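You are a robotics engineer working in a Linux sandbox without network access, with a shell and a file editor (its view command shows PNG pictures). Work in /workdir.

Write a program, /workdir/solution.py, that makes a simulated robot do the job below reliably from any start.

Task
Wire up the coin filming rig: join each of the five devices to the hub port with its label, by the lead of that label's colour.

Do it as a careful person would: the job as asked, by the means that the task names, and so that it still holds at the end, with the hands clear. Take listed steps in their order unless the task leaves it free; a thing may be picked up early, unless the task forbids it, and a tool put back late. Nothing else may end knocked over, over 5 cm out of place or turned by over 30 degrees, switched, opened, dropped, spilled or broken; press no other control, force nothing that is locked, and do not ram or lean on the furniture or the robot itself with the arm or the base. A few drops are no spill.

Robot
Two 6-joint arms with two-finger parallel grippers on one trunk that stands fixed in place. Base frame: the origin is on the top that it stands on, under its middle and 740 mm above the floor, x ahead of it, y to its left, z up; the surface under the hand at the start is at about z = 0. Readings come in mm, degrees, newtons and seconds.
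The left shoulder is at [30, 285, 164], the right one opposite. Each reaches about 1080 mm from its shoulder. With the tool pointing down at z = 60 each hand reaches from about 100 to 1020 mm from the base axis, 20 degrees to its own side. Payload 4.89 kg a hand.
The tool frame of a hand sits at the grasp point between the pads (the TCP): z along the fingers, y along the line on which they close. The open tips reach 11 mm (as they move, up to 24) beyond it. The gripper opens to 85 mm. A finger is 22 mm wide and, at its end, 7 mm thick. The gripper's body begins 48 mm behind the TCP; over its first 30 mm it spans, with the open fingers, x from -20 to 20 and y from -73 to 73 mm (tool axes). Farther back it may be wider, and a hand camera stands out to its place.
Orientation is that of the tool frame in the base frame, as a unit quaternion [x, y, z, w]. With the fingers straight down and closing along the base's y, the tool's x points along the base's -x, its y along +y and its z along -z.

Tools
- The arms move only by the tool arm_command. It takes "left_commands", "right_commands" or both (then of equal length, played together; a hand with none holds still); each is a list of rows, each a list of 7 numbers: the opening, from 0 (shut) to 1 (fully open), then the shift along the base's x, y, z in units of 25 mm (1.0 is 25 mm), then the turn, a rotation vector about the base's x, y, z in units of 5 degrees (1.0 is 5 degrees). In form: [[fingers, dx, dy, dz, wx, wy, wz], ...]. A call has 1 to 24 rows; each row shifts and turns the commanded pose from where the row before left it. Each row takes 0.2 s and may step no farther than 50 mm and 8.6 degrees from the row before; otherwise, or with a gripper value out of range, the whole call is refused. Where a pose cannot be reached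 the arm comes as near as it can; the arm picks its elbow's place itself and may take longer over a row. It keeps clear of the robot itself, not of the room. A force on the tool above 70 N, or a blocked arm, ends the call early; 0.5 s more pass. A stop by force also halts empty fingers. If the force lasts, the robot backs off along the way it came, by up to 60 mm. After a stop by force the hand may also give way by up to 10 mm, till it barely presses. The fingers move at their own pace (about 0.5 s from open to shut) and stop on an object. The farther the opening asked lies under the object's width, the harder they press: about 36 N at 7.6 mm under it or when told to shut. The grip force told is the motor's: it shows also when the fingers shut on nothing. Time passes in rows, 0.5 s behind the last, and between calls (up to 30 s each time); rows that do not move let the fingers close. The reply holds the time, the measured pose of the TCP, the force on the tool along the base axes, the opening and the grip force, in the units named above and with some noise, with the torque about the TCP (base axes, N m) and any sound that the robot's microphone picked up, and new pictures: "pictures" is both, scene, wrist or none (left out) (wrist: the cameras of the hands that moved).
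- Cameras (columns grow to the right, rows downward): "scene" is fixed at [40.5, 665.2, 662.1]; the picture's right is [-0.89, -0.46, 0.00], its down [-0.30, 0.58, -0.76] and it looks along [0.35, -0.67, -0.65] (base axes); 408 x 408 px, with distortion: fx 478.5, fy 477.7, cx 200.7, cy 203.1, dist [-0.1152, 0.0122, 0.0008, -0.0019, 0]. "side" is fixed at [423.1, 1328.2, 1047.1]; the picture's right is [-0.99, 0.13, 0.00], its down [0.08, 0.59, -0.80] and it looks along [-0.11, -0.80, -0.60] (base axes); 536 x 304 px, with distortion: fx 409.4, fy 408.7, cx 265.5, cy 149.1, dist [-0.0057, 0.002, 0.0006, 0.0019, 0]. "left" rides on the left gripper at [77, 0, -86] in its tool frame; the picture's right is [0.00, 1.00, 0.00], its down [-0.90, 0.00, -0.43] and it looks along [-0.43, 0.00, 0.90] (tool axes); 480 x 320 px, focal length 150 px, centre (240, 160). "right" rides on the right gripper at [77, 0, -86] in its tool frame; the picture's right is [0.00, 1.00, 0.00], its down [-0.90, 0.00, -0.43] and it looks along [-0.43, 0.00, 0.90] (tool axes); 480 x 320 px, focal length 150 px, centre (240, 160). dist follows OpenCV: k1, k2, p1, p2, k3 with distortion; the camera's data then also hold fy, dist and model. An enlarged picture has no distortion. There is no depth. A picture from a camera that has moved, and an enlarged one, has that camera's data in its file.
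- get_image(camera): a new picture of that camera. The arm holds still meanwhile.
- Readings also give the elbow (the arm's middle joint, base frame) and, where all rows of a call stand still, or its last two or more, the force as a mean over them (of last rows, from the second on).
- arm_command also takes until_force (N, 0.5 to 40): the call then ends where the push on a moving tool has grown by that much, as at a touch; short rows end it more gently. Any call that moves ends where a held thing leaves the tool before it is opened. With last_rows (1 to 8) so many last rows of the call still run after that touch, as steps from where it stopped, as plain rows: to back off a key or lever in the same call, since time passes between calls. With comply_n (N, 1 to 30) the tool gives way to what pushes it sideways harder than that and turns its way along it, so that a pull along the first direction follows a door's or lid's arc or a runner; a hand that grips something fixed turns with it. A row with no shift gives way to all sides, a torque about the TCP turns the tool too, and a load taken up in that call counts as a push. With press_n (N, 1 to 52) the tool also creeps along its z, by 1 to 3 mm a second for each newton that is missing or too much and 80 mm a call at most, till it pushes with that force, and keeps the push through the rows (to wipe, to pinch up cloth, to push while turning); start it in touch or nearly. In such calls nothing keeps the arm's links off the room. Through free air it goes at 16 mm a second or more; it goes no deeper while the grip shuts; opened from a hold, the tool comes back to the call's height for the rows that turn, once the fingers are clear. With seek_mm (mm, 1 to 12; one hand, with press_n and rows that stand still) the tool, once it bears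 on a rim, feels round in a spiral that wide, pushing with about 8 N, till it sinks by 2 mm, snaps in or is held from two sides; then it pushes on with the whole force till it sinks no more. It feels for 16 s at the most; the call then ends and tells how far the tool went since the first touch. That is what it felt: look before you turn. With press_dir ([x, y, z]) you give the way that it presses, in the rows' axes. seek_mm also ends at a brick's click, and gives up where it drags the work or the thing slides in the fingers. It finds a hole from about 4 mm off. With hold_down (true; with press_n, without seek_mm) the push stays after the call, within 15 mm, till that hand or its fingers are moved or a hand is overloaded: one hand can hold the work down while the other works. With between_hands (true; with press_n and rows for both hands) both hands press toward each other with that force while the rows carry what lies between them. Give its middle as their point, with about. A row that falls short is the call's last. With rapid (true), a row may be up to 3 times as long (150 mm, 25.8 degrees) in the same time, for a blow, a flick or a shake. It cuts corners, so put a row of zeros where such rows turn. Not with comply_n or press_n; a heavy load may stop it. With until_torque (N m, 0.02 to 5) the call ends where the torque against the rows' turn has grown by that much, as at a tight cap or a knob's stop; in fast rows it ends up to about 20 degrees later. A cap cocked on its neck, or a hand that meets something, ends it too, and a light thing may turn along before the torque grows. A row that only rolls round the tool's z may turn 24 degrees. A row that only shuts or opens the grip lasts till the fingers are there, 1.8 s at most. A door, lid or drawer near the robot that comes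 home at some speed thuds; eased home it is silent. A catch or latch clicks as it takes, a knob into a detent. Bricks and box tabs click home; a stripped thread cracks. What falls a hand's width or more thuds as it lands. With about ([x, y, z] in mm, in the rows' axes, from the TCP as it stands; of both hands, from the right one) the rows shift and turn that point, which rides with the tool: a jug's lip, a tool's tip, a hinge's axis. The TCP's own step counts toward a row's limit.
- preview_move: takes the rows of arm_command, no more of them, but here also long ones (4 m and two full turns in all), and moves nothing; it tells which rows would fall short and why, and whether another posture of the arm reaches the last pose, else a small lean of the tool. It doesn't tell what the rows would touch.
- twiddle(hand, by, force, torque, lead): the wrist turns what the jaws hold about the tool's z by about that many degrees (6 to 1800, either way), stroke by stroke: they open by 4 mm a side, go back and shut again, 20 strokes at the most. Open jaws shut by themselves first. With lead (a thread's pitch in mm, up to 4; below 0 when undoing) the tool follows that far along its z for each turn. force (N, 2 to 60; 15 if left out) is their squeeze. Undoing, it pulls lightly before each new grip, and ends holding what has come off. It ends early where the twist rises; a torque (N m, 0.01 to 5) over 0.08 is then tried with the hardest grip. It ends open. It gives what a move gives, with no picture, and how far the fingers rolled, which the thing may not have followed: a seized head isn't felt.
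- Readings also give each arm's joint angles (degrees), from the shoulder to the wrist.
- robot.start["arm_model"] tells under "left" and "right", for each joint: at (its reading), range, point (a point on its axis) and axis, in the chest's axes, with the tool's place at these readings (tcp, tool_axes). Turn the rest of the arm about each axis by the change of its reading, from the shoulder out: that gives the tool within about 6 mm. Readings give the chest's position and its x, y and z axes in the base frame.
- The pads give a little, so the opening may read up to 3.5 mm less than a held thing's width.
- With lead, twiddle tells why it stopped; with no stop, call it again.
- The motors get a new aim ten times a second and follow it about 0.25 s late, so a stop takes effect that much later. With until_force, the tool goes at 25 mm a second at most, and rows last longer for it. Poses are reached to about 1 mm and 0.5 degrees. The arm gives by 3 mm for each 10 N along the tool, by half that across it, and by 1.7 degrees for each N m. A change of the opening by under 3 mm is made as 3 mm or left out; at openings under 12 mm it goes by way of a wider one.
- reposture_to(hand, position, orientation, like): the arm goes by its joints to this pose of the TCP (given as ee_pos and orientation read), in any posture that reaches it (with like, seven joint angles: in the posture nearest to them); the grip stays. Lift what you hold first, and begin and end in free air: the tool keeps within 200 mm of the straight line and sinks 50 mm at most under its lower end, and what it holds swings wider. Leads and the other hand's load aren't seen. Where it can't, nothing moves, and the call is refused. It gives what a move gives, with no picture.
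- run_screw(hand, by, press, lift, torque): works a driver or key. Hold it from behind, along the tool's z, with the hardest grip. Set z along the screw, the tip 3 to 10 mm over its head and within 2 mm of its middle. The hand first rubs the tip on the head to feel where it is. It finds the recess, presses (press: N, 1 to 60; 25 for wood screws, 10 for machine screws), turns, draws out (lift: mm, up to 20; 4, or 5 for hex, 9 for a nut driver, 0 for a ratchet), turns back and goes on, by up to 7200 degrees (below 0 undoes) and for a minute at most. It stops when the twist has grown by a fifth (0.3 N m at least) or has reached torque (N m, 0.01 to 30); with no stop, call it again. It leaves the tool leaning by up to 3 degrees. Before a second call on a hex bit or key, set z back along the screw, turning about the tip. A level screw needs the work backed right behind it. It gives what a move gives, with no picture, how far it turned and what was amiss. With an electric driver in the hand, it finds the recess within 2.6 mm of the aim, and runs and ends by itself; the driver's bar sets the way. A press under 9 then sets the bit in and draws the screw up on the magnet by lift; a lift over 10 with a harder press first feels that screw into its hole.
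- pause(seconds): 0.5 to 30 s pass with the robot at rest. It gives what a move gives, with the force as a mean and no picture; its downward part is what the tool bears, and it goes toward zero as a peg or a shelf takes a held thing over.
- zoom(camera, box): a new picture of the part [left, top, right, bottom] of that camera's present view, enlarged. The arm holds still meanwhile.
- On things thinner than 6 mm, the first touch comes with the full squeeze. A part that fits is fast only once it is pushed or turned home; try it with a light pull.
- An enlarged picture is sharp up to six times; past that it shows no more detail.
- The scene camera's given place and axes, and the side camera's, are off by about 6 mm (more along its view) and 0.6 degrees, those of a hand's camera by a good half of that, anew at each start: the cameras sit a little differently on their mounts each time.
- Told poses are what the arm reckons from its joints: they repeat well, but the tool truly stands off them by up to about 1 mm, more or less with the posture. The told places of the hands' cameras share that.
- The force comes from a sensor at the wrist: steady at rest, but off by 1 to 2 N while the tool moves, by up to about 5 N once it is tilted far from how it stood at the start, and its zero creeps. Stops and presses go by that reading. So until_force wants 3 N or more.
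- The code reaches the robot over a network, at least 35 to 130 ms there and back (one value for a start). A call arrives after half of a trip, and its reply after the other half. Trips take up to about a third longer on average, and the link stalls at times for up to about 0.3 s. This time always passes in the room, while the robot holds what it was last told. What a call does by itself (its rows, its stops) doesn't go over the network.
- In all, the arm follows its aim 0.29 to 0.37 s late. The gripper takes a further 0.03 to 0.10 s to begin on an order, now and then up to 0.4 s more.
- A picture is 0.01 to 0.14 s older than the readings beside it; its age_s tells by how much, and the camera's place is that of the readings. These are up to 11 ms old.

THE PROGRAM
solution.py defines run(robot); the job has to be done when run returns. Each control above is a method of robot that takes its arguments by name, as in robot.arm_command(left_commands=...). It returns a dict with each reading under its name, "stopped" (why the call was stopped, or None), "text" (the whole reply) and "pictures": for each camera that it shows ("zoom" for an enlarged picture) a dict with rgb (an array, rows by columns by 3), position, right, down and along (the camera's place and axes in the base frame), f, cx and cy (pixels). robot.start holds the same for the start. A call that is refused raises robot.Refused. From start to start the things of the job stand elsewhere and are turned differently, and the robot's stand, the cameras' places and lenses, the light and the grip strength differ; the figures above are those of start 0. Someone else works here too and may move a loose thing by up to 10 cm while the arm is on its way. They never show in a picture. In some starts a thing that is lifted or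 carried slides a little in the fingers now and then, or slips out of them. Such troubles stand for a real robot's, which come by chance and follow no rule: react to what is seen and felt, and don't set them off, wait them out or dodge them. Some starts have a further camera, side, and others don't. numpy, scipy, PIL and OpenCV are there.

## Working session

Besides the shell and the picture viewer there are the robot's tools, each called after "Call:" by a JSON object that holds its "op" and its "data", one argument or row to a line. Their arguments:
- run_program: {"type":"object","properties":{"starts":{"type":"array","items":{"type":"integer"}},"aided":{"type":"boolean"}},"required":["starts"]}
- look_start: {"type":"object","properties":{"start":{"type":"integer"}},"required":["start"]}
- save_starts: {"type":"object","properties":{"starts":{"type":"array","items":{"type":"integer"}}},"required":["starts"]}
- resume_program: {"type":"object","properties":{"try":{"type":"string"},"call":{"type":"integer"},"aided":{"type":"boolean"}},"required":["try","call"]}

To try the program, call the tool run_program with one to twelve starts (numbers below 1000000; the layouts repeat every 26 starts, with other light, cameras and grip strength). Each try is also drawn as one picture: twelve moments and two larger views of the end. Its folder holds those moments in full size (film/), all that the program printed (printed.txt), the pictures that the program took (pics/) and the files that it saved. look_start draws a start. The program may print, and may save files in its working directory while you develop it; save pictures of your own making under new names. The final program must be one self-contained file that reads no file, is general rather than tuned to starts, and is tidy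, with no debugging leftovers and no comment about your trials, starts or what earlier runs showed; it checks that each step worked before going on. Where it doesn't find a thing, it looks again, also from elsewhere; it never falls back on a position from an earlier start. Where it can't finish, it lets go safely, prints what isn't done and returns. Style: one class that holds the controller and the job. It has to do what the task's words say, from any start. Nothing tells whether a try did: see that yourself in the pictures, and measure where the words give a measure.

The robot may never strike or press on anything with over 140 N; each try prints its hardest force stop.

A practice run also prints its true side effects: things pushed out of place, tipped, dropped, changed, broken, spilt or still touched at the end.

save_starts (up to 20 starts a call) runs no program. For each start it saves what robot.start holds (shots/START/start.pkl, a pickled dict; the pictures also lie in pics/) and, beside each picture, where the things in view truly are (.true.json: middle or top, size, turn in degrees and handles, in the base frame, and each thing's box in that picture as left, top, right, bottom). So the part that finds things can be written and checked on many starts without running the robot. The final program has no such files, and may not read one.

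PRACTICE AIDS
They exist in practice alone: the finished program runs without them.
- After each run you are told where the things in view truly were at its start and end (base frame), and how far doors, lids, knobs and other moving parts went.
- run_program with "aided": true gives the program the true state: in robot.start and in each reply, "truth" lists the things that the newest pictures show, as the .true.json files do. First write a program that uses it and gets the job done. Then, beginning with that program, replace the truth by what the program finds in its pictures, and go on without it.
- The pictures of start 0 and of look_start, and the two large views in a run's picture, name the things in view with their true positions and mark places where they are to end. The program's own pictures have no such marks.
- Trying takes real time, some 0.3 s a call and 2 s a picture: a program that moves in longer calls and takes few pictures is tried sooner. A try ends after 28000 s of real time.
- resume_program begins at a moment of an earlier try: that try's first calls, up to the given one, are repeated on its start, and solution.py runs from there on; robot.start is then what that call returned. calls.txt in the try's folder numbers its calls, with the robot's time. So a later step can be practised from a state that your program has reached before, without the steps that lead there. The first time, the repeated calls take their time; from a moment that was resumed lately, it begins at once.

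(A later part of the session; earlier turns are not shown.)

```bash
cd /workdir && sed -n 520,1000p solution.py
```

```text
            pose, quality, _ = self.fit_ports(view, [*spots[best], yaws[turn], 0, 0], [0])
            if quality > 0.7:
                ports.append((quality, self.label_colour(view, pose), pose))
            scores[:, np.linalg.norm(spots - spots[best], axis=1) < 22] = 0
        return ports

    # ------------------------------------------------------------------ finding plugs

    @staticmethod
    def likeness(rgb, colour):
        """An image that is high where a picture shows this colour."""
        red, green, blue = np.moveaxis(rgb, 2, 0)
        if colour == "white":
            return 0.7 * np.log(rgb.min(2) + 25)
        excess = {"red": red - green, "yellow": np.minimum(red, green) - blue,
                  "blue": blue - red, "green": green - np.maximum(red, blue)}[colour]
        return excess / (rgb.max(2) + 25)

    def outline(self, view, colour, pose):
        """Points along the outline of a plug's housing, in the plug's frame, and their normals.

        The points lie on the box that is left of the housing without its rounding.
        """
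        width, rounding, _ = PLUGS[colour]
        half = np.array([HOUSING_LENGTH, width, HOUSING_HEIGHT]) / 2 - rounding
        corners = half * (np.indices((2, 2, 2)).reshape(3, -1).T * 2 - 1)
        pixels = self.project(view, self.place(corners, pose))
        hull = cv2.convexHull(pixels.astype(np.float32), returnPoints=False)[:, 0]
        points, normals = [], []
        for a, b in zip(hull, np.roll(hull, -1)):
            along = pixels[b] - pixels[a]
            length = np.linalg.norm(along) + 1e-9
            count = int(length * self.pixel_size(view, pose[:3]) / 1.2) + 1
            for share in (np.arange(count) + 0.5) / count:
                points.append(corners[a] + share * (corners[b] - corners[a]))
                normals.append([along[1] / length, -along[0] / length])
        points, normals = np.array(points), np.array(normals)
        sleeve = self.place(np.linspace([-13, 0, 0], [-30, 0, 0], 12), pose)
        rims = self.rim_pixels(view, colour, pose, points, normals)
        apart = np.linalg.norm(rims[:, None] - self.project(view, sleeve), axis=2).min(1)
        free = apart * self.pixel_size(view, pose[:3]) > 4.2
        return points[free], normals[free]

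    def rim_pixels(self, view, colour, pose, points, normals):
        points = self.place(points, pose)
        rounding = PLUGS[colour][1] / self.pixel_size(view, points)
        return self.project(view, points) + rounding[:, None] * normals

    def fit_plug(self, views, colour, pose, doubt, reaches=(3.0, 2.0, 1.2, 0.8)):
        """Fit a plug's pose to its outline. Gives the pose and the share of the outline seen.

        doubt tells how far the pose may be off: along, across and over the plug, then in yaw,
        roll and pitch.
        """
        images = [np.maximum(self.likeness(view.rgb, colour), 0) for view in views]
        guess, change = np.array(pose, float), np.zeros(6)

        def changed(change):
            return np.r_[self.place(change[:3] * doubt[:3], guess),
                         guess[3:] + change[3:] * doubt[3:]]

        for reach in reaches:
            pose, edges, total = changed(change), [], 0
            for view, image in zip(views, images):
                points, normals = self.outline(view, colour, pose)
                scale = max(self.pixel_size(view, pose[:3]), 0.1)
                found, fall = self.edges(image, self.rim_pixels(view, colour, pose, points, normals),
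                                         normals, max(reach / scale, 1.5))
                seen = fall > 0.02
                edges.append((view, points[seen], normals[seen], found[seen], 0.12 + 0.4 * scale))
                total += len(points)

            def misfit(change):
                pose = changed(change)
                return np.concatenate([
                    np.sum((self.rim_pixels(view, colour, pose, points, normals) - found) * normals, 1)
                    * self.pixel_size(view, guess[:3]) / noise
                    for view, points, normals, found, noise in edges])

            change = least_squares(lambda free: np.r_[np.arcsinh(misfit(free) / reach), free / reach * 2],
                                   change, xtol=1e-3).x
        return changed(change), np.sum(np.abs(misfit(change)) < 2.5) / max(total, 1)

    def chart(self, views):
        """Where views from one place show each lead on the bench: maps with a cell per mm."""
        cells = np.moveaxis(np.mgrid[0:BENCH[0], -BENCH[1]:BENCH[1], 6:7][..., 0], 0, -1)
        chart = SimpleNamespace(views=views, seen=np.zeros(cells.shape[:2], bool),
                                masks={colour: np.zeros(cells.shape[:2], bool) for colour in COLOURS})
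        bare = cells[..., 0] < self.bench[0] + 15
        for name, box in self.boxes.items():
            local = (cells - box[:3]) @ self.axes(box)
            bare &= (local[..., 0] < -1) | (np.abs(local[..., 1]) > BOXES[name][1] + 12)
        for view in views:
            pixels = np.float32(self.project(view, cells) - 0.5)
            seen = (pixels > 0).all(2) & (pixels < 2 * self.middle(view) - 1).all(2)
            if not seen.any():
                continue
            part = ndimage.find_objects(seen.astype(int))[0]
            seen = seen[part] & bare[part]
            chart.seen[part] |= seen
            flat = cv2.remap(view.rgb, pixels[part], None, cv2.INTER_LINEAR,
                             borderMode=cv2.BORDER_REFLECT)
            flat = cv2.GaussianBlur(flat, (0, 0), 0.7)
            hue, saturation, _ = cv2.split(cv2.cvtColor(flat, cv2.COLOR_RGB2HSV))
            for colour in COLOURS:
                level = self.likeness(flat, colour)
                level -= level.min()
                relief = level - cv2.medianBlur(np.uint8(np.minimum(level * 150, 255)), 71) / 150
                if colour == "white":
                    relief *= saturation < 0.33
                else:
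                    relief *= np.abs((hue - HUES[colour] + 180) % 360 - 180) < HUE_SPREAD[colour]
                least = np.maximum(LEAST_RELIEF[colour], 0.45 * cv2.dilate(relief, np.ones((7, 7))))
                chart.masks[colour][part] |= seen & (relief > least)
        return chart

    @staticmethod
    def widened(chart, charts):
        """A chart with what it doesn't show filled in from others."""
        masks, seen = chart.masks, chart.seen
        for other in charts:
            masks = {colour: mask | (other.masks[colour] & ~seen) for colour, mask in masks.items()}
            seen = seen | other.seen
        return SimpleNamespace(views=chart.views, masks=masks, seen=seen)

    @staticmethod
    def middle(view):
        return np.array(view.rgb.shape[1::-1]) / 2

    @staticmethod
    def lookup(mask, points):
        """The values of a chart's map under these points; 0 off the chart."""
        cells = np.moveaxis(points[..., :2] + [0, BENCH[1]], -1, 0)
        return ndimage.map_coordinates(np.asarray(mask, np.float32), cells, order=1)

    def spot_plugs(self, chart, colour):
        """All plugs of a colour that lie on a chart, as (quality, pose)."""
        width, mask = PLUGS[colour][0], chart.masks[colour]
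        depth = ndimage.distance_transform_edt(ndimage.binary_closing(mask, iterations=2))
        cores = np.argwhere((depth > 4) & (depth > cv2.dilate(depth, np.ones((5, 5))) - 1))
        spots = np.c_[cores - [0, BENCH[1]], np.full(len(cores), 6.0)][::2]
        yaws = np.arange(-180, 180, 8)
        turns = self.axes([[0, 0, 0, yaw, 0, 0] for yaw in yaws])

        def share(image, alongs, acrosses):
            offsets = np.array([[s, t, 0] for s in alongs for t in acrosses], float)
            points = spots[:, None, None] + np.einsum("tij,nj->tni", turns, offsets)
            return self.lookup(image, points).mean(2)

        housing = share(mask, range(-11, 12, 2), np.linspace(1.5 - width / 2, width / 2 - 1.5, 4))
        flanks = share(mask, range(-12, 13, 4), (-width / 2 - 6, width / 2 + 6))
        neck = share(mask, (-21, -25), (-7, 7)) + share(mask, (21, 25), (-7, 7))
        tail, nose = share(mask, range(-28, -16, 2), (0,)), share(mask, range(20, 32, 2), (0,))
        scores = (housing - flanks - 0.3 * neck + 0.4 * (tail - nose)) * (housing > 0.7) * (tail > 0.3)
        plugs = []
        while len(spots) and scores.max() > 0.75:
            best, turn = np.unravel_index(scores.argmax(), scores.shape)
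            view = min(chart.views, key=lambda view: np.max(
                np.abs(self.project(view, spots[best]) / self.middle(view) - 1)))
            pose, quality = self.fit_plug([view], colour, [*spots[best], yaws[turn], 0, 0], LYING)
            if quality > 0.45:
                plugs.append((quality + scores.max(), pose))
            apart = np.abs((spots - spots[best]) @ turns[turn])
            scores[(apart[:, 0] < 26) & (apart[:, 1] < width)] = 0
        return plugs

    def trace(self, chart, colour, plug):
        """Poses every 5 mm along the lead behind a plug, as far as a chart shows it, over small gaps."""
        ridge = cv2.GaussianBlur(np.float32(chart.masks[colour]), (0, 0), 1.5)
        behind = np.outer(np.arange(-2, -50, -2), [1, 0, 0])
        poses = [self.beside(self.shift(*plug[:2], 6, plug[3]), self.shift(-20))]
        while len(poses) < 110:
            turns = [poses[-1] + self.shift(yaw=yaw) for yaw in (0, -4, 4, -9, 9, -15, 15, -22, 22)]
            near, far = np.split(self.lookup(ridge, np.array([self.place(behind, turn) for turn in turns])), 2, 1)
            shares = near.mean(1) if near.mean(1).max() > 0.25 else 0.7 * far.mean(1)
            if shares.max() < 0.25:
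                break
            poses.append(self.beside(turns[shares.argmax()], self.shift(-5)))
        return poses

    # ------------------------------------------------------------------ taking stock

    def name_ports(self, ports):
        """The poses of the boxes that these ports belong to."""
        def hub_from(colour, pose):
            return self.beside(pose, np.array([0, -self.slots[colour], 0, 0, 0, 0]))

        def neighbours(pose):
            return any(abs(np.linalg.norm(other[:2] - pose[:2]) - PORT_PITCH) < 4 for *_, other in ports)

        on_hub = [(colour, pose) for _, colour, pose in ports if neighbours(pose)]
        if not self.slots and {colour for colour, _ in on_hub} == set(COLOURS):
            order = sorted(COLOURS, key=lambda c: np.median([p[1] for k, p in on_hub if k == c]))
            self.slots = {colour: PORT_PITCH * (k - 2) for k, colour in enumerate(order)}
        boxes = {}
        if self.slots and on_hub:
            boxes["hub"] = np.median([hub_from(*port) for port in on_hub], 0)
        hub = boxes.get("hub", self.boxes.get("hub"))
        for _, colour, pose in sorted(ports, key=lambda port: port[0]):
            if hub is not None and not neighbours(pose) and np.linalg.norm(pose[:2] - hub[:2]) > 110:
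                boxes[colour] = pose
        return boxes

    def find_boxes(self):
        """Find the hub and the devices, from farther places where one is missing."""
        ports = []
        for shift, pitch in ((0, -15), (-50, -8), (50, -8), (-110, -20)):
            self.move_both({hand: [self.home(hand, pitch) + [0, shift * SIDE[hand], 0, 0, 0, 0]]
                            for hand in HANDS})
            for hand in HANDS:
                for y in (-170, 30, 230):
                    view = self.look(hand, [390, self.pose[hand][1] - y * SIDE[hand], 36], 330)
                    ports += self.spot_ports(view)
            self.boxes.update(self.name_ports(ports))
            if len(self.boxes) == len(BOXES):
                break
        if "hub" not in self.boxes:
            raise RuntimeError("the hub is not to be seen")
        self.bench = np.array([
            max(self.place([[BOX_DEPTH, y * BOXES[name][1], 0] for y in (-1, 1)], box)[:, 0].max()
                for name, box in self.boxes.items()) - BOX_DEPTH,
            np.median([box[1] - BOXES[name][2] for name, box in self.boxes.items()])])

    def calibrate(self, hand, rise):
        """Work out how a camera sits on its hand by looking at the hub from several sides."""
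        offsets, sightings = list(self.slots.values()), []
        for stand in ([-90, 60, 100, -65, 0, -15], [-120, 0, 150, 0, 0, -15],
                      [-75, 0, 65, 0, 0, -35], [-90, -60, 100, 65, 0, -15])[::SIDE[hand]]:
            goal = self.beside(self.boxes["hub"], stand + self.shift(z=rise))
            if self.clearance(hand, goal, self.pose[OTHER[hand]])[0] < 5:
                continue
            self.travel(hand, goal)
            view = self.look(hand, self.boxes["hub"][:3] + [0, 0, 10], 215)
            hub = self.name_ports(self.spot_ports(view)).get("hub")
            if hub is not None:
                hub, quality, edges = self.fit_ports(view, hub, offsets)
                if quality > 0.45:
                    sightings.append((view, edges))
                    self.boxes["hub"] = hub
        if len(sightings) < 3:
            return False

        def misfit(free):
            hub = [*free[6:8], PORT_HEIGHT, free[8], 0, 0]
            return np.concatenate([self.rim_misfit(self.mounted(view, free[:6]), hub, *edges)
                                   for view, edges in sightings] + [free[:6] / [4, 4, 6, .1, .1, .1]])

        fit = least_squares(misfit, np.r_[np.zeros(6), self.boxes["hub"][[0, 1, 3]]], loss="soft_l1")
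        if np.std(fit.fun) > 0.8:
            return False
        self.mount_error[hand] = fit.x[:6]
        self.calibrated.add(hand)
        self.boxes["hub"] = np.array([*fit.x[6:8], PORT_HEIGHT, fit.x[8], 0, 0])
        return True

    def look_round(self, hand):
        """A chart of the bench as a hand sees it from where it is."""
        return self.chart([self.zoom(hand, (column, row), 180)
                           for column in (160, 320) for row in (60, 140)])

    def port(self, colour, name):
        box = self.shift(*self.boxes[name][:2], PORT_HEIGHT, self.boxes[name][3])
        return self.beside(box, self.shift(y=self.slots[colour] if name == "hub" else 0))

    def seat(self, colour, name):
        """The pose of a plug that is home in a port."""
        return self.beside(self.port(colour, name), self.shift(-HOUSING_LENGTH / 2))

    def to_rail(self, colour, name):
        """How far a port can be pushed back before its box stands against the rail behind the row."""
        return max(self.bench[0] - self.port(colour, name)[0], 0)

    def free_ports(self, colour):
        """The boxes whose port of this colour is still empty, from right to left."""
        names = [name for name in (colour, "hub") if name in self.boxes and (colour, name) not in self.filled]
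        return sorted(names, key=lambda name: self.boxes[name][1])

    def go_home(self):
        for hand in sorted(HANDS, key=lambda hand: self.pose[hand][2]):
            self.travel(hand, self.home(hand))

    def look_from_elsewhere(self, hand):
        """A chart of the bench from a place picked at random."""
        places = self.home(hand) + self.random.normal(0, [50, 140, 0, 20, 0, 5], (30, 6))
        self.travel(hand, self.roomiest(hand, places))
        chart = self.look_round(hand)
        self.travel(hand, self.home(hand))
        return chart

    def seats_seen(self, chart, colour):
        """Where on a chart the plugs of a colour show that are in their ports."""
        eye = chart.views[0].eye
        seats = [self.seat(*port) for port in self.filled if port[0] == colour]
        return [np.r_[eye + (seat[:3] - eye) * (eye[2] - 6) / (eye[2] - seat[2]), seat[3:]] for seat in seats]

    @staticmethod
    def unlikeness(pose, other):
        """How far apart two poses are, with a half turn counting as 90 mm."""
        return np.linalg.norm(pose[:2] - other[:2]) + abs((pose[3] - other[3] + 180) % 360 - 180) / 2

    def loose_plugs(self, charts):
        """The plugs that these charts show lying on the bench: the likeliest, one for each free port."""
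        found = [SimpleNamespace(colour=colour, pose=pose, quality=quality, chart=self.widened(chart, charts))
                 for chart in charts for colour in filter(self.free_ports, COLOURS)
                 for quality, pose in self.spot_plugs(chart, colour)
                 if all(self.unlikeness(pose, seat) > 26 for seat in self.seats_seen(chart, colour))]
        plugs = []
        for plug in sorted(found, key=lambda plug: np.linalg.norm(plug.pose[:3] - plug.chart.views[0].eye) / 500
                           - plug.quality + 0.25 * self.misses_near(plug.colour, plug.pose)):
            alike = [other for other in plugs if other.colour == plug.colour]
            if (len(alike) < len(self.free_ports(plug.colour))
                    and all(np.linalg.norm(plug.pose[:3] - other.pose[:3]) > 14 for other in alike)):
                plugs.append(plug)
        return plugs

    def loose_ends(self, charts):
        """Where the leads that are still to be plugged in pass out of sight, as plugs of no quality."""
        ends = []
        for colour in filter(self.free_ports, COLOURS):
            chart = self.widened(max(charts, key=lambda chart: chart.masks[colour].sum()), charts)
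            cells = np.argwhere(chart.masks[colour]) - [0, BENCH[1]]
            if len(cells) == 0:
                continue
            lead = max((self.trace(chart, colour, self.shift(*cell, 6, self.random.uniform(0, 360)))
                        for cell in self.random.choice(cells, 200)), key=len)
            poses = []
            for _ in range(2):
                poses.append(lead[-1] + self.shift(yaw=180))
                lead = self.trace(chart, colour, poses[-1])
            for seat in self.seats_seen(chart, colour):
                poses = [max(poses, key=lambda pose: self.unlikeness(pose, seat))]
            ends += [SimpleNamespace(colour=colour, pose=pose, quality=0, chart=chart) for pose in poses]
        return ends

    def inspect(self):
        """Look which ports hold a plug, and which of these plugs are not home."""
        self.find_boxes()
        top = np.mgrid[-11:4:2, -3:4:2, 6:7].reshape(3, -1).T
        for name, box in self.boxes.items():
            slots = self.slots if name == "hub" else {name: 0}
            view = self.look(HANDS[int(box[1] < 0)], box, 215)
            pose, quality, _ = self.fit_ports(view, box, slots.values())
            if quality > 0.6:
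                self.boxes[name] = pose
            for colour in slots:
                port, seat, likeness = (colour, name), self.seat(colour, name), self.likeness(view.rgb, colour)
                relief = self.sample(likeness, self.project(view, self.place(top, seat))) - np.median(likeness)
                share = np.mean(relief > LEAST_RELIEF[colour])
                plug, outline = self.fit_plug([view], colour, seat, SEATED)
                depth, _, _, skew, _, _ = self.offset(seat, plug)
                play = 0.9 if colour == "white" or port in self.pressed else 0.45
                if share < (0.35 if port in self.filled else 0.8) or (outline < 0.55 and depth > 2):
                    self.filled.discard(port)
                    self.ajar.discard(port)
                elif port not in self.filled or (quality > 0.6 and (depth < -play or abs(skew) > 4.5)):
                    self.filled.add(port)
                    self.ajar.add(port)
                elif quality > 0.6:
                    self.ajar.discard(port)
        self.heard, self.in_doubt = "", False

    # ------------------------------------------------------------------ choosing what to do

    def taken(self, plug):
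        """A map of where leads lie, without this plug and the lead just behind it.

        Plugs in their ports count double, since they stand higher.
        """
        own = np.zeros(plug.chart.seen.shape, np.uint8)
        spine = np.array([self.place([x, 0, 0], plug.pose) for x in (20, -13)]
                         + [pose[:3] for pose in plug.lead[:44]])
        cells = np.int32(spine[:, 1::-1] + [BENCH[1], 0])
        cv2.polylines(own, [cells[:2]], False, 1, PLUGS[plug.colour][0] + 9)
        cv2.polylines(own, [cells[1:]], False, 1, 13)
        own = own.astype(bool) & plug.chart.masks[plug.colour]
        taken = np.float32(np.any(list(plug.chart.masks.values()), 0) & ~own)
        for port in self.filled:
            stub = self.place([[0, 0, 0], [-60, 0, 0]], self.port(*port))
            cv2.polylines(taken, [np.int32(stub[:, 1::-1] + [BENCH[1], 0])], False, 2, 20)
        return taken

    def crowding(self, plug, pose, width):
        """The share of the room that the fingers need around a pose which leads take up."""
        half = width / 2 + FINGER_GAP + 11
        room = np.mgrid[-16:17:2, -half:half + 1, 0:1].reshape(3, -1).T
        return self.lookup(plug.taken, self.place(room, pose)).mean()

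    def destination(self, plug, plugs):
        """The box for a plug, such that its lead ends up in a plain bend."""
        names = self.free_ports(plug.colour)
        mates = [other for other in plugs if other.colour == plug.colour and other is not plug
                 and bool(other.quality) == bool(plug.quality)]
        if len(names) == 1 or not mates:
            return min(names, key=lambda name: np.linalg.norm(self.boxes[name][:2] - plug.pose[:2]))
        left = self.axes(plug.pose)[:, 1] + self.axes(mates[0].pose)[:, 1] + [0, 0.3, 0]
        return names[int(left @ (plug.pose - mates[0].pose)[:3] > 0)]

    def anchor(self, colour):
        """The port in which one end of a lead already sits, or None."""
        return next((self.port(*port) for port in self.filled if port[0] == colour), None)

    def unwound(self, plug):
        """A plug's pose with its yaw counted so that turning it to its port leaves no loop."""
        anchor = self.anchor(plug.colour)
        middle = 0 if anchor is None else 70 * np.sign(self.port(plug.colour, plug.name)[1] - anchor[1])
        return plug.pose + self.shift(yaw=360 * np.round((middle - plug.pose[3]) / 360))

    def grasps(self, width, yaws=(0,), rolls=(0,), pitches=PITCHES):
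        """Poses of a hand in the frame of a plug or a lead, with the fingertips just off the bench."""
        grasps = np.array([self.shift(-3 * (width > CORD), 0, 0, yaw, roll, pitch)
                           for yaw in yaws for roll in rolls for pitch in pitches])
        grasps[:, 2] = self.lowest(width, grasps) - HOUSING_HEIGHT / 2
        return grasps

    @staticmethod
    def lowest(width, poses):
        """The least height of hand poses at which the open fingers keep off the bench."""
        tilts = np.abs(np.sin(np.radians(poses[..., 4:])))
        return tilts @ [width / 2 + FINGER_GAP + 6, 11] + (1.5 if width > CORD else 0.9)

    def rooms(self, hand, frames, grasps, touching=None, slid=0.0):
        """The clearance of an arm, by parking place of the other hand, frame and grasp."""
        poses = self.beside(np.asarray(frames)[..., None, :], grasps)
        rooms = self.clearance(hand, poses.reshape(-1, 6), self.parking(OTHER[hand]), touching, slid)
        return rooms.reshape(-1, *poses.shape[:-1])

    def strain(self, hand, frames, grasps, touching=None):
        """How cramped an arm is, by parking place of the other hand, frame and grasp."""
        rooms = self.rooms(hand, frames, grasps, touching)
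        return np.where(rooms < LEAST_ROOM, np.inf, np.maximum(MARGIN - rooms, 0))

    def hold_costs(self, poses, width, grasps):
        """The cost of taking something up, by hand, parking place, its pose and the grasp."""
        poses = np.atleast_2d(poses)
        awkward = np.abs(grasps[:, 3:] - [0, 0, -15 * (width > CORD)]) @ [0.02, 1.0, 0.3]
        costs = np.array([self.strain(hand, [poses, poses + self.shift(z=45)], grasps).max(1)
                          - SIDE[hand] * poses[:, 1:2] / 100 for hand in HANDS])
        return costs + awkward + 2 * np.arange(costs.shape[1])[:, None, None]

    def port_costs(self, plug):
        """The cost of holding a plug at its port, by hand, parking place, its one pose and the grasp.

        The push may slide the box back to the rail, so the arm should have room to follow it.
        """
        width, _, tip = PLUGS[plug.colour]
        seat, grasps = self.seat(plug.colour, plug.name), self.grasps(width)
        slid = self.to_rail(plug.colour, plug.name) + 4
        frames = self.beside(seat, [self.shift(), self.shift(-tip - 5), self.shift(-tip - 5, 0, 30)])
        costs = []
        for hand in HANDS:
            last_room = self.rooms(hand, self.beside(seat, [self.shift(slid)]), grasps, plug.name, slid)
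            costs.append(self.strain(hand, frames, grasps, plug.name).max(1, keepdims=True)
                         + np.clip(3 * (LEAST_ROOM + 2 - last_room), 0, 35) - SIDE[hand] * seat[1] / 100)
        return np.array(costs)

    def plug_costs(self, plug, poses):
        """The cost of taking a plug straight to its port, by hand, parking place, pose and grasp."""
        width = PLUGS[plug.colour][0]
        return self.port_costs(plug) + self.hold_costs(poses, width, self.grasps(width))

    def cheapest(self, action, plug, costs, grasps, pose, width, goal):
        """The cheapest step from a pose to a goal for which the arm also has its ways, or None."""
        best = costs.min(2)
        for side, rank in sorted(np.argwhere(best < np.inf), key=lambda index: best[tuple(index)])[:5]:
            hand, grasp = HANDS[side], grasps[costs[side, rank].argmin()]
            home, (rest, park) = self.home(hand), self.parking(OTHER[hand])[[0, rank]]
            lifted, arrived = self.beside([pose + self.shift(z=45), goal], grasp)
            trips = ((hand, lifted, arrived, park, CEILING), (hand, home, lifted, park, 400),
                     (hand, arrived, home, park, 400), (OTHER[hand], rest, park, home, 400))
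            if all(self.route(*trip, LEAST_ROOM, 3) for trip in trips):
                return SimpleNamespace(action=action, colour=plug.colour, name=plug.name, pose=pose, width=width,
                                       goal=goal, hand=hand, park=park, grasp=grasp, held=None)
        return None

    def plug_step(self, plug):
        """A step that takes a plug straight to its port, or None."""
        width, _, tip = PLUGS[plug.colour]
        goal = self.beside(self.seat(plug.colour, plug.name), self.shift(-tip - 5, 0, 30))
        return self.cheapest(self.plug_in, plug, plug.costs, self.grasps(width), plug.pose, width, goal)

    def press_step(self, colour, name):
```

```bash
cd /workdir && sed -n 1000,1474p solution.py
```

```text
    def press_step(self, colour, name):
        """A step that presses home a plug which stands out of its port, or None."""
        plug, width = SimpleNamespace(colour=colour, name=name), PLUGS[colour][0]
        pose, grasps = self.beside(self.seat(colour, name), self.shift(-3)), self.grasps(width)
        costs = self.port_costs(plug)[:, :, 0] + 0.3 * np.abs(grasps[:, 5] + 15)
        return self.cheapest(self.press_again, plug, costs, grasps, pose, width, pose + self.shift(z=45))

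    def is_slack(self, colour, start, goal, length):
        """Whether a point that has this much lead to its plugged end may go from start to goal."""
        anchor = self.anchor(colour)
        return anchor is None or (np.linalg.norm(goal[:2] - anchor[:2])
                                  < max(np.linalg.norm(start[:2] - anchor[:2]), 0.7 * length))

    def handles(self, plug, most_crowding):
        """Where a plug can be moved by: its housing, and straight stretches of its lead."""
        stretch = np.outer(range(-10, 11, 2), [1, 0, 0])
        spots = [(0, plug.pose, PLUGS[plug.colour][0])] if plug.quality else []
        spots += [(20 + 5 * index, plug.lead[index], CORD) for index in range(4, min(len(plug.lead), 70), 3)
                  if self.lookup(plug.chart.masks[plug.colour], self.place(stretch, plug.lead[index])).mean() > 0.7]
        for along, pose, width in spots:
            crowding, misses = self.crowding(plug, pose, width), self.misses_near(plug.colour, pose)
            if crowding + 0.05 * misses > most_crowding:
                continue
            grasps = self.grasps(width, (0, 180, -180), (0, -8, 8) if width > CORD else (0,), HANDLE_PITCHES)
            costs = self.hold_costs(pose, width, grasps)[:, :, 0]
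            costs += 150 * crowding + 25 * misses + 0.2 * max(along - 220, 0)
            if costs.min() < np.inf:
                yield SimpleNamespace(along=along, pose=pose, width=width, grasps=grasps, costs=costs)

    def shift_step(self, plug, most_crowding):
        """A step that brings a plug to where it lies free and can go to its port, or None.

        Held near, a plug goes along with the hand and turns as its lead swings. Held far
        behind, it only follows a pull.
        """
        moves = np.array([[far * np.cos(way), far * np.sin(way)] for way in np.radians(range(0, 360, 30))
                          for far in (60, 90, 125, 165, 210)])
        ahead, aside = moves.T
        offsets = np.c_[moves, 0 * ahead, np.clip(0.4 * aside, -70, 70), 0 * moves]
        goals = self.beside(plug.pose, offsets)
        doubts = [self.shift(12, 0, 0, 20), self.shift(-12, 12, 0, -20), self.shift(0, -12)]
        landings = np.concatenate([goals + doubt for doubt in doubts])
        hopeless = 50 + 0.1 * np.linalg.norm(goals[:, :2] - [self.bench[0] - 130, 0], axis=1)
        worth = self.plug_costs(plug, landings).min((0, 1, 3)).reshape(len(doubts), -1)
        worth = np.minimum(worth, hopeless).mean(0)
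        worth += [200 * self.crowding(plug, goal, PLUGS[plug.colour][0] + 14) for goal in goals]
        worth += 0.04 * np.hypot(ahead, aside) + self.random.uniform(0, 2, len(goals))
        worth[self.lookup(plug.chart.seen, goals) < 1] = np.inf
        options = []
        for handle in self.handles(plug, most_crowding):
            loose = min(handle.along / 140, 1)
            costs = worth + handle.costs.min() + 4 * loose + (1 - loose) * 0.12 * np.maximum(-ahead, 0)
            costs += max(loose, (handle.along / 140) ** 2) * (0.15 * np.abs(aside) + 0.4 * np.maximum(ahead, 0))
            frame = plug.pose + self.shift(yaw=loose * (handle.pose[3] - plug.pose[3]))
            moved = self.beside(frame, offsets * [1, 1, 1, 1 - loose, 1, 1])
            options += [(cost, handle, goal) for cost, goal
                        in zip(costs, self.beside(moved, self.offset(frame, handle.pose)))
                        if cost < np.inf and self.is_slack(plug.colour, handle.pose, goal, LEAD - handle.along)]
        return self.aside_step(plug, options)

    def clearing_step(self, charts, colour, port):
        """A step that draws a lead a little way back from a port which it lies across, or None."""
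        chart = self.widened(min(charts, key=lambda chart: np.linalg.norm(chart.views[0].eye - port[:3])), charts)
        starts = port + self.random.normal(0, [20, 20, 0, 180, 0, 0], (400, 6))
        lead = max((self.trace(chart, colour, start) for start in starts), key=len)
        end = SimpleNamespace(colour=colour, name=colour, pose=lead[0], quality=0, chart=chart, lead=lead)
        end.taken = self.taken(end)
        return self.aside_step(end, [
            (handle.costs.min() + 0.3 * handle.along + 50 * self.crowding(end, goal, CORD), handle, goal)
            for handle in self.handles(end, np.inf) for goal in handle.pose + [self.shift(-55), self.shift(-45)]])

    def aside_step(self, plug, options):
        """The cheapest step that can be taken out of these costs, handles and goals, or None."""
        for _, handle, goal in sorted(options, key=lambda option: option[0])[:60]:
            costs = np.maximum(handle.costs, self.hold_costs(goal, handle.width, handle.grasps)[:, :, 0])
            step = self.cheapest(self.lay_aside, plug, costs, handle.grasps, handle.pose, handle.width,
                                 goal + self.shift(z=25))
            if step:
                return step
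        return None

    def misses_near(self, colour, pose, reach=15):
        """How often a lead has been gone for at about this place without ending in a port."""
        return sum(colour == other and np.linalg.norm(place[:2] - pose[:2]) < reach for other, place in self.misses)

    def would_cover(self, plug, plugs):
        """In how many ways a lead would come to lie over other plugs: with this end in, and with both."""
        seat = self.seat(plug.colour, plug.name)
        line = self.way([seat, self.beside(seat, self.shift(-55)), plug.lead[:30][-1]], 10)
        span = [self.port(plug.colour, name)[1] for name in (plug.colour, "hub") if name in self.boxes]
        others = [other for other in plugs if other is not plug and other.quality]
        return (any(cdist(line[:, :2], [other.pose[:2]]).min() < 34 for other in others)
                + any(other.pose[0] > seat[0] - 100 and min(span) - 20 < other.pose[1] < max(span) + 20
                      for other in others if other.colour != plug.colour))

    def would_trap(self, plug):
        """Whether another loose lead lies against a box where this plug's lead is to go in."""
        foot = np.mgrid[-8:0, -50:51, 0:1].reshape(3, -1).T
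        return any(self.lookup(plug.chart.masks[colour], self.place(foot, self.port(plug.colour, name))).sum() > 100
                   for name in self.free_ports(plug.colour)
                   for colour in filter(self.free_ports, COLOURS) if colour != plug.colour)

    def choose(self, plugs):
        """The next step. A lead that is begun goes first, then the farthest, so that none gets buried."""
        tasks = []
        for plug in plugs:
            plug.name = self.destination(plug, plugs)
            plug.pose = self.unwound(plug)
            plug.lead = self.trace(plug.chart, plug.colour, plug.pose)
            plug.taken, plug.costs = self.taken(plug), self.plug_costs(plug, plug.pose)[:, :, 0]
            rank = (1500 * len(self.free_ports(plug.colour)) - 3 * np.mean(plug.lead[:40], 0)[0]
                    + 450 * self.would_cover(plug, plugs) + 300 * max(1.8 - plug.quality, 0)
                    + 1400 * self.would_trap(plug) + 100 * self.misses_near(plug.colour, plug.pose, np.inf))
            hindrance = (2500 * self.crowding(plug, plug.pose, PLUGS[plug.colour][0])
                         + 300 * self.misses_near(plug.colour, plug.pose) + 12 * max(plug.costs.min() - 20, 0))
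            tasks += [(rank + 400, self.shift_step, plug, 0.08), (rank + 1000, self.shift_step, plug, np.inf)]
            if plug.quality and hindrance < np.inf:
                tasks.append((rank + hindrance, self.plug_step, plug))
        for _, plan, plug, *limits in sorted(tasks, key=lambda task: task[0]):
            step = plan(plug, *limits)
            if step:
                return step
        return None

    # ------------------------------------------------------------------ handling a plug

    def roomiest(self, hand, poses):
        """The first of these poses that leaves the arm good room, else the one that leaves most."""
        return poses[np.argmax(np.minimum(self.clearance(hand, poses, self.pose[OTHER[hand]]), MARGIN))]

    def raised(self, hand, pose, height):
        """A pose up to this much higher, as far as that leaves the arm room."""
        return self.roomiest(hand, pose + np.outer([1, 0.5, 0], self.shift(z=height)))

    def grip_pose(self, step, pose):
        """The hand pose that takes what lies at this pose, following its tilt as far as the arm can."""
        for share in (1, 0.5, 0):
            goal = self.beside(pose * [1, 1, 1, 1, share, share], step.grasp)
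            goal[2] = max(goal[2], self.lowest(step.width, goal))
            if self.clearance(step.hand, goal, step.park, step.name)[0] >= 0:
                return goal
        raise RuntimeError(f"the {step.colour} lead lies out of reach")

    def fit_tilted(self, views, step, pose, quality):
        """Given a poor fit of a plug, a clearly better one with its tail held up by its lead, if there is one."""
        if quality > 0.8:
            return pose, quality
        tilts = np.outer(np.linspace(8, 50, 40), self.shift(z=0.2, pitch=1))
        guesses = step.pose + tilts + self.random.normal(0, [5, 6, 0, 18, 0, 0], tilts.shape)
        best = max((self.fit_plug(views, step.colour, guess, TILTED, (5, 3, 2, 1.2, 0.8)) for guess in guesses),
                   key=lambda fit: fit[1])
        return best if best[1] > max(quality + 0.15, 0.7) else (pose, quality)

    def measure_plug(self, step):
        """Bring the hand over a plug, looking at it from two places on the way.

        A twisted lead may hold a flat plug on its edge. The hand meets that roll part way, and
        the closing fingers take out the rest.
        """
        hand, colour, level = step.hand, step.colour, step.pose[2]
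        follow = np.array([1, 1, 1, 1, 0.45 * (step.width > HOUSING_HEIGHT), 1])

        def laid(pose):
            return self.fit_plug(views, colour, np.r_[pose[:2], level, pose[3], 0, 0], LYING)

        hovers = [self.beside(step.pose, step.grasp + self.shift(x, side * y, 55, pitch=pitch))
                  for y in (70, 45, 20) for x, pitch in ((0, 5), (20, 10), (-20, 0)) for side in (-1, 1)]
        self.travel(hand, self.roomiest(hand, hovers))
        views = [self.look(hand, step.pose, 90)]
        guesses = self.beside(step.pose, [self.shift(x, y) for x in (0, -6, 6) for y in (0, -6, 6)])
        pose, quality = max((laid(self.fit_plug(views, colour, guess, LOOSE)[0]) for guess in guesses),
                            key=lambda fit: fit[1] - 0.01 * self.unlikeness(fit[0], step.pose))
        if quality < 0.5:
            pose, quality = self.fit_tilted(views, step, pose, quality)
        if quality > 0.3:
            self.travel(hand, self.grip_pose(step, pose * follow) + self.shift(z=25))
            views.append(self.look(hand, pose, 70))
            pose, quality = self.fit_tilted(views, step, *self.fit_plug(views, colour, pose, LOOSE))
            if pose[2] < level + 1.3 and (np.abs(pose[4:]) < 4).all():
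                pose, quality = laid(pose)
        if quality < 0.6:
            raise RuntimeError(f"the {colour} plug is not as it was seen")
        step.pose = pose * follow

    def measure_lead(self, step):
        """Bring the hand over a stretch of lead and look where exactly that lies."""
        self.travel(step.hand, self.beside(step.pose, step.grasp) + self.shift(z=45))
        view = self.look(step.hand, step.pose, 130)
        image = cv2.GaussianBlur(self.likeness(view.rgb, step.colour), (0, 0), 2) / LEAST_RELIEF[step.colour]
        offsets = np.array([self.shift(y=y, yaw=yaw) for y in range(-14, 15) for yaw in (0, -12, 12, -24, 24)])
        options, strips = self.beside(step.pose, offsets), np.mgrid[-12:13:3, -6:7:6, -3:-2].T[0]
        level = self.sample(image, self.project(view, np.array([self.place(strips, pose) for pose in options])))
        ridge = np.nan_to_num(level[:, 1] - level[:, ::2].max(1))
        shares = np.clip(ridge, 0, 1).mean(1)
        best = np.argmax(shares + 0.1 * np.clip(ridge, 0, 3).mean(1) - 0.01 * np.abs(offsets[:, 1]))
        if shares[best] < 0.5:
            raise RuntimeError(f"the {step.colour} lead is not as it was seen")
        step.pose = options[best]

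    def take(self, step):
        """Close the fingers on a plug's housing or on a lead; above other leads, if some lie there."""
        hand, width = step.hand, step.width
        self.travel(OTHER[hand], step.park)
        self.opening[hand] = wide = max(width, 9) + 2 * FINGER_GAP
        (self.measure_plug if width > CORD else self.measure_lead)(step)
        goal = self.grip_pose(step, step.pose)
        self.settle(hand, goal + self.shift(z=14))
        if not self.play({hand: self.eased(hand, [self.pose[hand] - self.shift(z=14)], 4)}, until_force=6):
            if self.pose[hand][2] > goal[2] + CORD + 0.5:
                raise RuntimeError(f"something lies beside the {step.colour} lead")
            self.move(hand, self.pose[hand] + self.shift(z=0.7))
        if self.grip(hand, 0) > width + 2 and width > CORD:
            self.grip(hand, wide)
            self.move(hand, goal + self.shift(z=CORD - 0.5))
            self.grip(hand, 0)
        if not -3.5 < self.state[hand + "_opening"] - width < 2:
            raise RuntimeError(f"the fingers have not closed on the {step.colour} lead as they should")
        step.held = self.offset(self.measured(hand, goal[3]), step.pose) * [1, 0, 1, 0, 0, 1]

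    def lay_down(self, step, pose):
        """Carry what the hand holds to a pose on the bench."""
        goal = self.beside(pose, step.grasp)
        self.carry(step.hand, goal + self.shift(z=25))
        self.play({step.hand: self.eased(step.hand, [goal + self.shift(z=1)], 5)}, until_force=6)

    def lay_aside(self, step):
        """Move a plug or a lead to a handier place. The pull may drag a box along."""
        self.in_doubt = True
        self.take(step)
        self.move(step.hand, self.pose[step.hand] + self.shift(z=25), step=15.0, until_force=6)
        self.lay_down(step, step.goal - self.shift(z=25))
        self.misses.append((step.colour, step.pose))
        self.let_go(step)

    def ends_in_hand(self, step):
        """How far the hand's camera sees the two ends of the held housing from where they should be."""
        expected = self.beside(self.measured(step.hand), step.held)
        view = self.look(step.hand, expected, 70)
        pose, _ = self.fit_plug([view], step.colour, expected, HELD)
        ends = np.array([[HOUSING_LENGTH, 0, HOUSING_HEIGHT]]) * [[0.5], [-0.5]]
        rows = [self.project(view, self.place(ends, plug))[:, 1] for plug in (pose, expected)]
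        return np.subtract(*rows) * self.pixel_size(view, expected[:3])

    def before_port(self, step, gap, side=0.0, rise=0.0):
        """The hand pose that holds the plug's tip this far in front of its port."""
        plug = self.beside(self.seat(step.colour, step.name), self.shift(-gap - PLUGS[step.colour][2], side, rise))
        return self.beside(plug, self.offset(step.held, np.zeros(6)))

    def carry(self, hand, goal):
        """Carry a plug low over the bench, stopping if its lead catches."""
        self.travel(hand, goal, ceiling=CEILING, step=25.0, until_force=6)

    def measure_port(self, step):
        """Carry the plug to where the camera sees past it to the port, and measure the port.

        Gives the colour of another lead that lies across the port, or None.
        """
        hand, near = step.hand, np.sign(self.pose[step.hand][1] - self.port(step.colour, step.name)[1]) or 1
        stands = np.array([self.before_port(step, gap, side * 68, 38) * [1, 1, 1, 1, 1, lean]
                           for lean, gap in ((1, 25), (1, 12), (0.5, 12), (0, 12), (1, 50)) for side in (near, -near)])
        rooms = np.minimum(self.clearance(hand, stands, self.pose[OTHER[hand]]), 12)
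        for stand in stands[np.argsort(-rooms, kind="stable")[:2]]:
            self.carry(hand, self.raised(hand, stand, 30))
            self.move(hand, stand, step=15.0, until_force=6)
            port = self.port(step.colour, step.name)
            view = self.look(hand, port[:3] + [0, 0, 10], 110)
            pose, quality, _ = self.fit_ports(view, port, [0])
            if quality < 0.75:
                ports = [port for port in self.spot_ports(view) if port[1] == step.colour]
                quality, _, pose = max(ports, key=lambda port: port[0], default=(0, None, None))
            if quality > 0.7:
                self.move_box(step.colour, step.name, pose)
                return self.lead_across(view, step.colour, pose)
        raise RuntimeError(f"the {step.colour} port of the {BOXES[step.name][0]} is not where it was")

    def move_box(self, colour, name, port):
        """Take note that a port of a box now has this pose."""
        self.boxes[name] = self.beside(port, self.offset(self.port(colour, name), self.boxes[name]))

    def push(self, step, slowly=False, **options):
        """Push the plug along its port, and tell if it snapped in. Its box may slide back to the rail."""
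        hand, port, before = step.hand, self.port(step.colour, step.name), len(self.heard)
        far = 17 if slowly else self.to_rail(step.colour, step.name) + PLUGS[step.colour][2] + 25
        goal = self.pose[hand] + far * self.shift(*self.axes(port)[:, 0])
        for _ in range(4):
            rows = self.way([self.pose[hand], goal], 0.75 if slowly else 3.0)[1:]
            self.play({hand: rows}, until_force=35 if slowly else 30, **options)
            if "limit" not in str(self.state["stopped"]):
                break
        return "snap" in self.heard[before:].rpartition("pop")[2]

    def is_entered(self, step):
        """Whether the plug's tip is in the port; it then can't be lowered."""
        hand = step.hand
        self.move(hand, self.pose[hand] - self.shift(*self.axes(self.port(step.colour, step.name))[:, 0]))
        start = self.pose[hand]
        entered = not self.play({hand: self.way([start, start - self.shift(z=5)], 0.5)[1:]}, until_force=5)
        self.move(hand, self.pose[hand] + self.shift(z=0.5) if entered else start)
        return entered

    def plug_in(self, step):
        """Take a plug to its port and push it home, trying a little lower and higher if need be."""
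        hand, colour, name = step.hand, step.colour, step.name
        self.take(step)
        first = self.ends_in_hand(step)
        self.move(hand, self.raised(hand, self.pose[hand] + self.shift(z=45), 35), step=15.0, until_force=6)
        for rise in np.copysign(1.5, first.sum()) * np.array([0, -1, 1]):
            across = self.measure_port(step)
            if across and self.cleared.count((colour, name)) < 3:
                # A lead that is fast at both ends would spring back, so it is drawn out afterwards.
                self.in_the_way = across, (colour, name)
                if self.free_ports(across):
                    raise RuntimeError(f"the {across} lead lies across the {colour} port of the {BOXES[name][0]}")
            ends = self.ends_in_hand(step)
            if np.minimum(np.abs(ends - first), np.abs(ends)).max() > (1.3 if rise else 2.2):
                raise RuntimeError(f"the {colour} plug has slid in the fingers")
            self.move(hand, self.before_port(step, 5, rise=30), self.before_port(step, 5, rise=rise),
                      step=20.0, until_force=6)
            self.settle(hand, self.before_port(step, 3, rise=rise))
            snapped = self.push(step)
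            entered = snapped or self.is_entered(step)
            if snapped or (entered and (self.push(step, True) or self.push(step, True, comply_n=4))):
                return self.leave_in_port(step)
            self.move(hand, self.before_port(step, 5, rise=rise), step=10.0)
            if entered and self.is_entered(step):
                # The plug is stuck and its box has come along: put that back, to be pressed again.
                self.push(step)
                self.in_doubt = True
                return self.leave_in_port(step)
            self.move(hand, self.before_port(step, 5, rise=30), step=10.0)
            if entered:
                break
        raise RuntimeError(f"the {colour} plug does not go into the {BOXES[name][0]}")

    def leave_in_port(self, step):
        """Let go of a plug that has been pushed home, and take note of where its box has slid."""
        port = self.port(step.colour, step.name)
        slid = self.offset(self.seat(step.colour, step.name), self.beside(self.measured(step.hand), step.held))
        back = max(min(slid[0], self.to_rail(step.colour, step.name)) - 1, 0)
        self.move_box(step.colour, step.name, self.beside(port, self.shift(back, slid[1])))
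        self.filled.add((step.colour, step.name))
        self.let_go(step)

    def press_again(self, step):
        """Take a plug that stands out of its port or askew, straighten it and push it home."""
        self.pressed.append((step.colour, step.name))
        self.in_doubt = True
        self.take(step)
        straight = self.before_port(step, 2 - PLUGS[step.colour][2])
        self.play({step.hand: self.way([self.pose[step.hand], straight], 1.0, 2.0)[1:]}, until_force=15)
        if not self.push(step):
            self.push(step, True)
        self.leave_in_port(step)

    def let_go(self, step):
        """Open the fingers a little and draw the hand up."""
        step.held = None
        self.grip(step.hand, max(step.width, self.state[step.hand + "_opening"], 10) + 2 * FINGER_GAP)
        here, other = self.pose[step.hand], self.pose[OTHER[step.hand]]
        ahead = self.shift(*self.axes(here * [0, 0, 0, 1, 0, 0])[:, 0])
        ways = [[here + first * ahead, here + last * ahead + self.shift(z=50)]
                for first, last in ((0, 0), (-8, -8), (-16, -16), (0, 15), (-16, -30))]
        rooms = [self.clearance(step.hand, self.way([here, *way], 5)[-9:], other).min() for way in ways]
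        self.move(step.hand, *ways[np.argmax(np.minimum(rooms, 12))], step=15.0)

    def put_back(self, step):
        """After a setback, lay a plug that is still held back where it lay, and let go."""
        hand = step.hand
        if step.held is not None and self.state[hand + "_opening"] > 1.5:
            try:
                self.lay_down(step, step.pose)
            except RuntimeError:
                self.play({hand: self.eased(hand, [np.r_[self.pose[hand][:2], 8, self.pose[hand][3:]]], 5)},
                          until_force=6)
        if step.held is not None or self.pose[hand][2] < 25:
            self.let_go(step)

    # ------------------------------------------------------------------ the job

    def prepare(self):
        """Raise the hands, find the boxes and calibrate both cameras on the hub."""
        self.move_both({hand: [self.shift(*self.pose[hand][:2], max(self.pose[hand][2], 320)),
                               self.home(hand) + self.shift(z=70)] for hand in HANDS})
        self.find_boxes()
        for hand in HANDS:
            any(self.calibrate(hand, rise) for rise in (0, 20, 45))
            self.travel(hand, self.home(hand))
        self.find_boxes()

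    def next_step(self):
        """Take stock and say what to do next; None if nothing is to be seen that can be done."""
        self.go_home()
        if self.in_doubt or "pop" in self.heard or not any(map(self.free_ports, COLOURS)):
            self.inspect()
            self.go_home()
        if self.in_the_way:
            # Once that lead is away, a plug that is found in the port gets pressed home again.
            (colour, port), self.in_the_way, self.in_doubt = self.in_the_way, None, True
            self.cleared.append(port)
            step = self.clearing_step([self.look_round(hand) for hand in HANDS], colour, self.port(*port))
            self.filled.discard(port)
            return step
        step = next(filter(None, (self.press_step(*port) for port in sorted(self.ajar)
                                  if self.pressed.count(port) < 5)), None)
        if step or not any(map(self.free_ports, COLOURS)):
            return step
        charts = [self.look_round(hand) for hand in HANDS]
        plugs = self.loose_plugs(charts)
        begun = {colour for colour in COLOURS if len(self.free_ports(colour)) == 1}
        if begun <= {plug.colour for plug in plugs if self.misses_near(plug.colour, plug.pose) < 3}:
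            step = self.choose(plugs)
        if step is None:
            charts += [self.look_from_elsewhere(hand) for hand in HANDS]
            step = self.choose(self.loose_plugs(charts) + self.loose_ends(charts))
        return step

    def undone(self):
        """The ports that have no plug home in them."""
        return [(colour, name) for colour in COLOURS for name in (colour, "hub")
                if (colour, name) not in self.filled - self.ajar]

    def attempt(self, action, *arguments):
        """Do something, and tell whether it went without a setback."""
        try:
            action(*arguments)
        except (RuntimeError, ValueError, self.robot.Refused) as setback:
            print(f"Setback: {setback}.")
            self.in_doubt = True
            return False
        return True

    def back_off(self, hand):
        """Open the fingers and draw a hand up, to where its arm has most room."""
        self.grip(hand, max(self.state[hand + "_opening"], 27))
        here = self.pose[hand]
        spread = min(abs(here[2]) / 8, 30)
        places = here + self.random.normal(self.shift(z=40), self.shift(spread, spread, spread), (30, 6))
        rooms = self.clearance(hand, places, self.pose[OTHER[hand]])
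        self.move(hand, places[rooms.argmax()], step=15.0, until_force=15)

    def clear_hands(self):
        """Bring both hands up and away from the rig."""
        for _ in range(3):
            if self.attempt(self.go_home):
                return
            for hand in sorted(HANDS, key=lambda hand: -self.pose[hand][2]):
                self.attempt(self.back_off, hand)

    def advance(self):
        """Take the next step; after a setback, put down what is held."""
        step = self.next_step()
        if step:
            self.idle = 0
            if not self.attempt(step.action, step):
                if not self.in_the_way:
                    self.misses.append((step.colour, step.pose))
                self.put_back(step)

    def work(self):
        """Do the job, and say what is left of it."""
        if any(self.attempt(self.prepare) for _ in range(3)):
            self.in_doubt = False
            for _ in range(80):
                self.idle += 1
                if not self.attempt(self.advance):
                    self.clear_hands()
                if self.idle >= (4 if self.undone() or self.in_doubt else 1):
                    break
        self.clear_hands()
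        for colour, name in self.undone():
            print(f"Not done: the {colour} lead is not home in the {BOXES[name][0]}.")


def run(robot):
    Wiring(robot).work()
```

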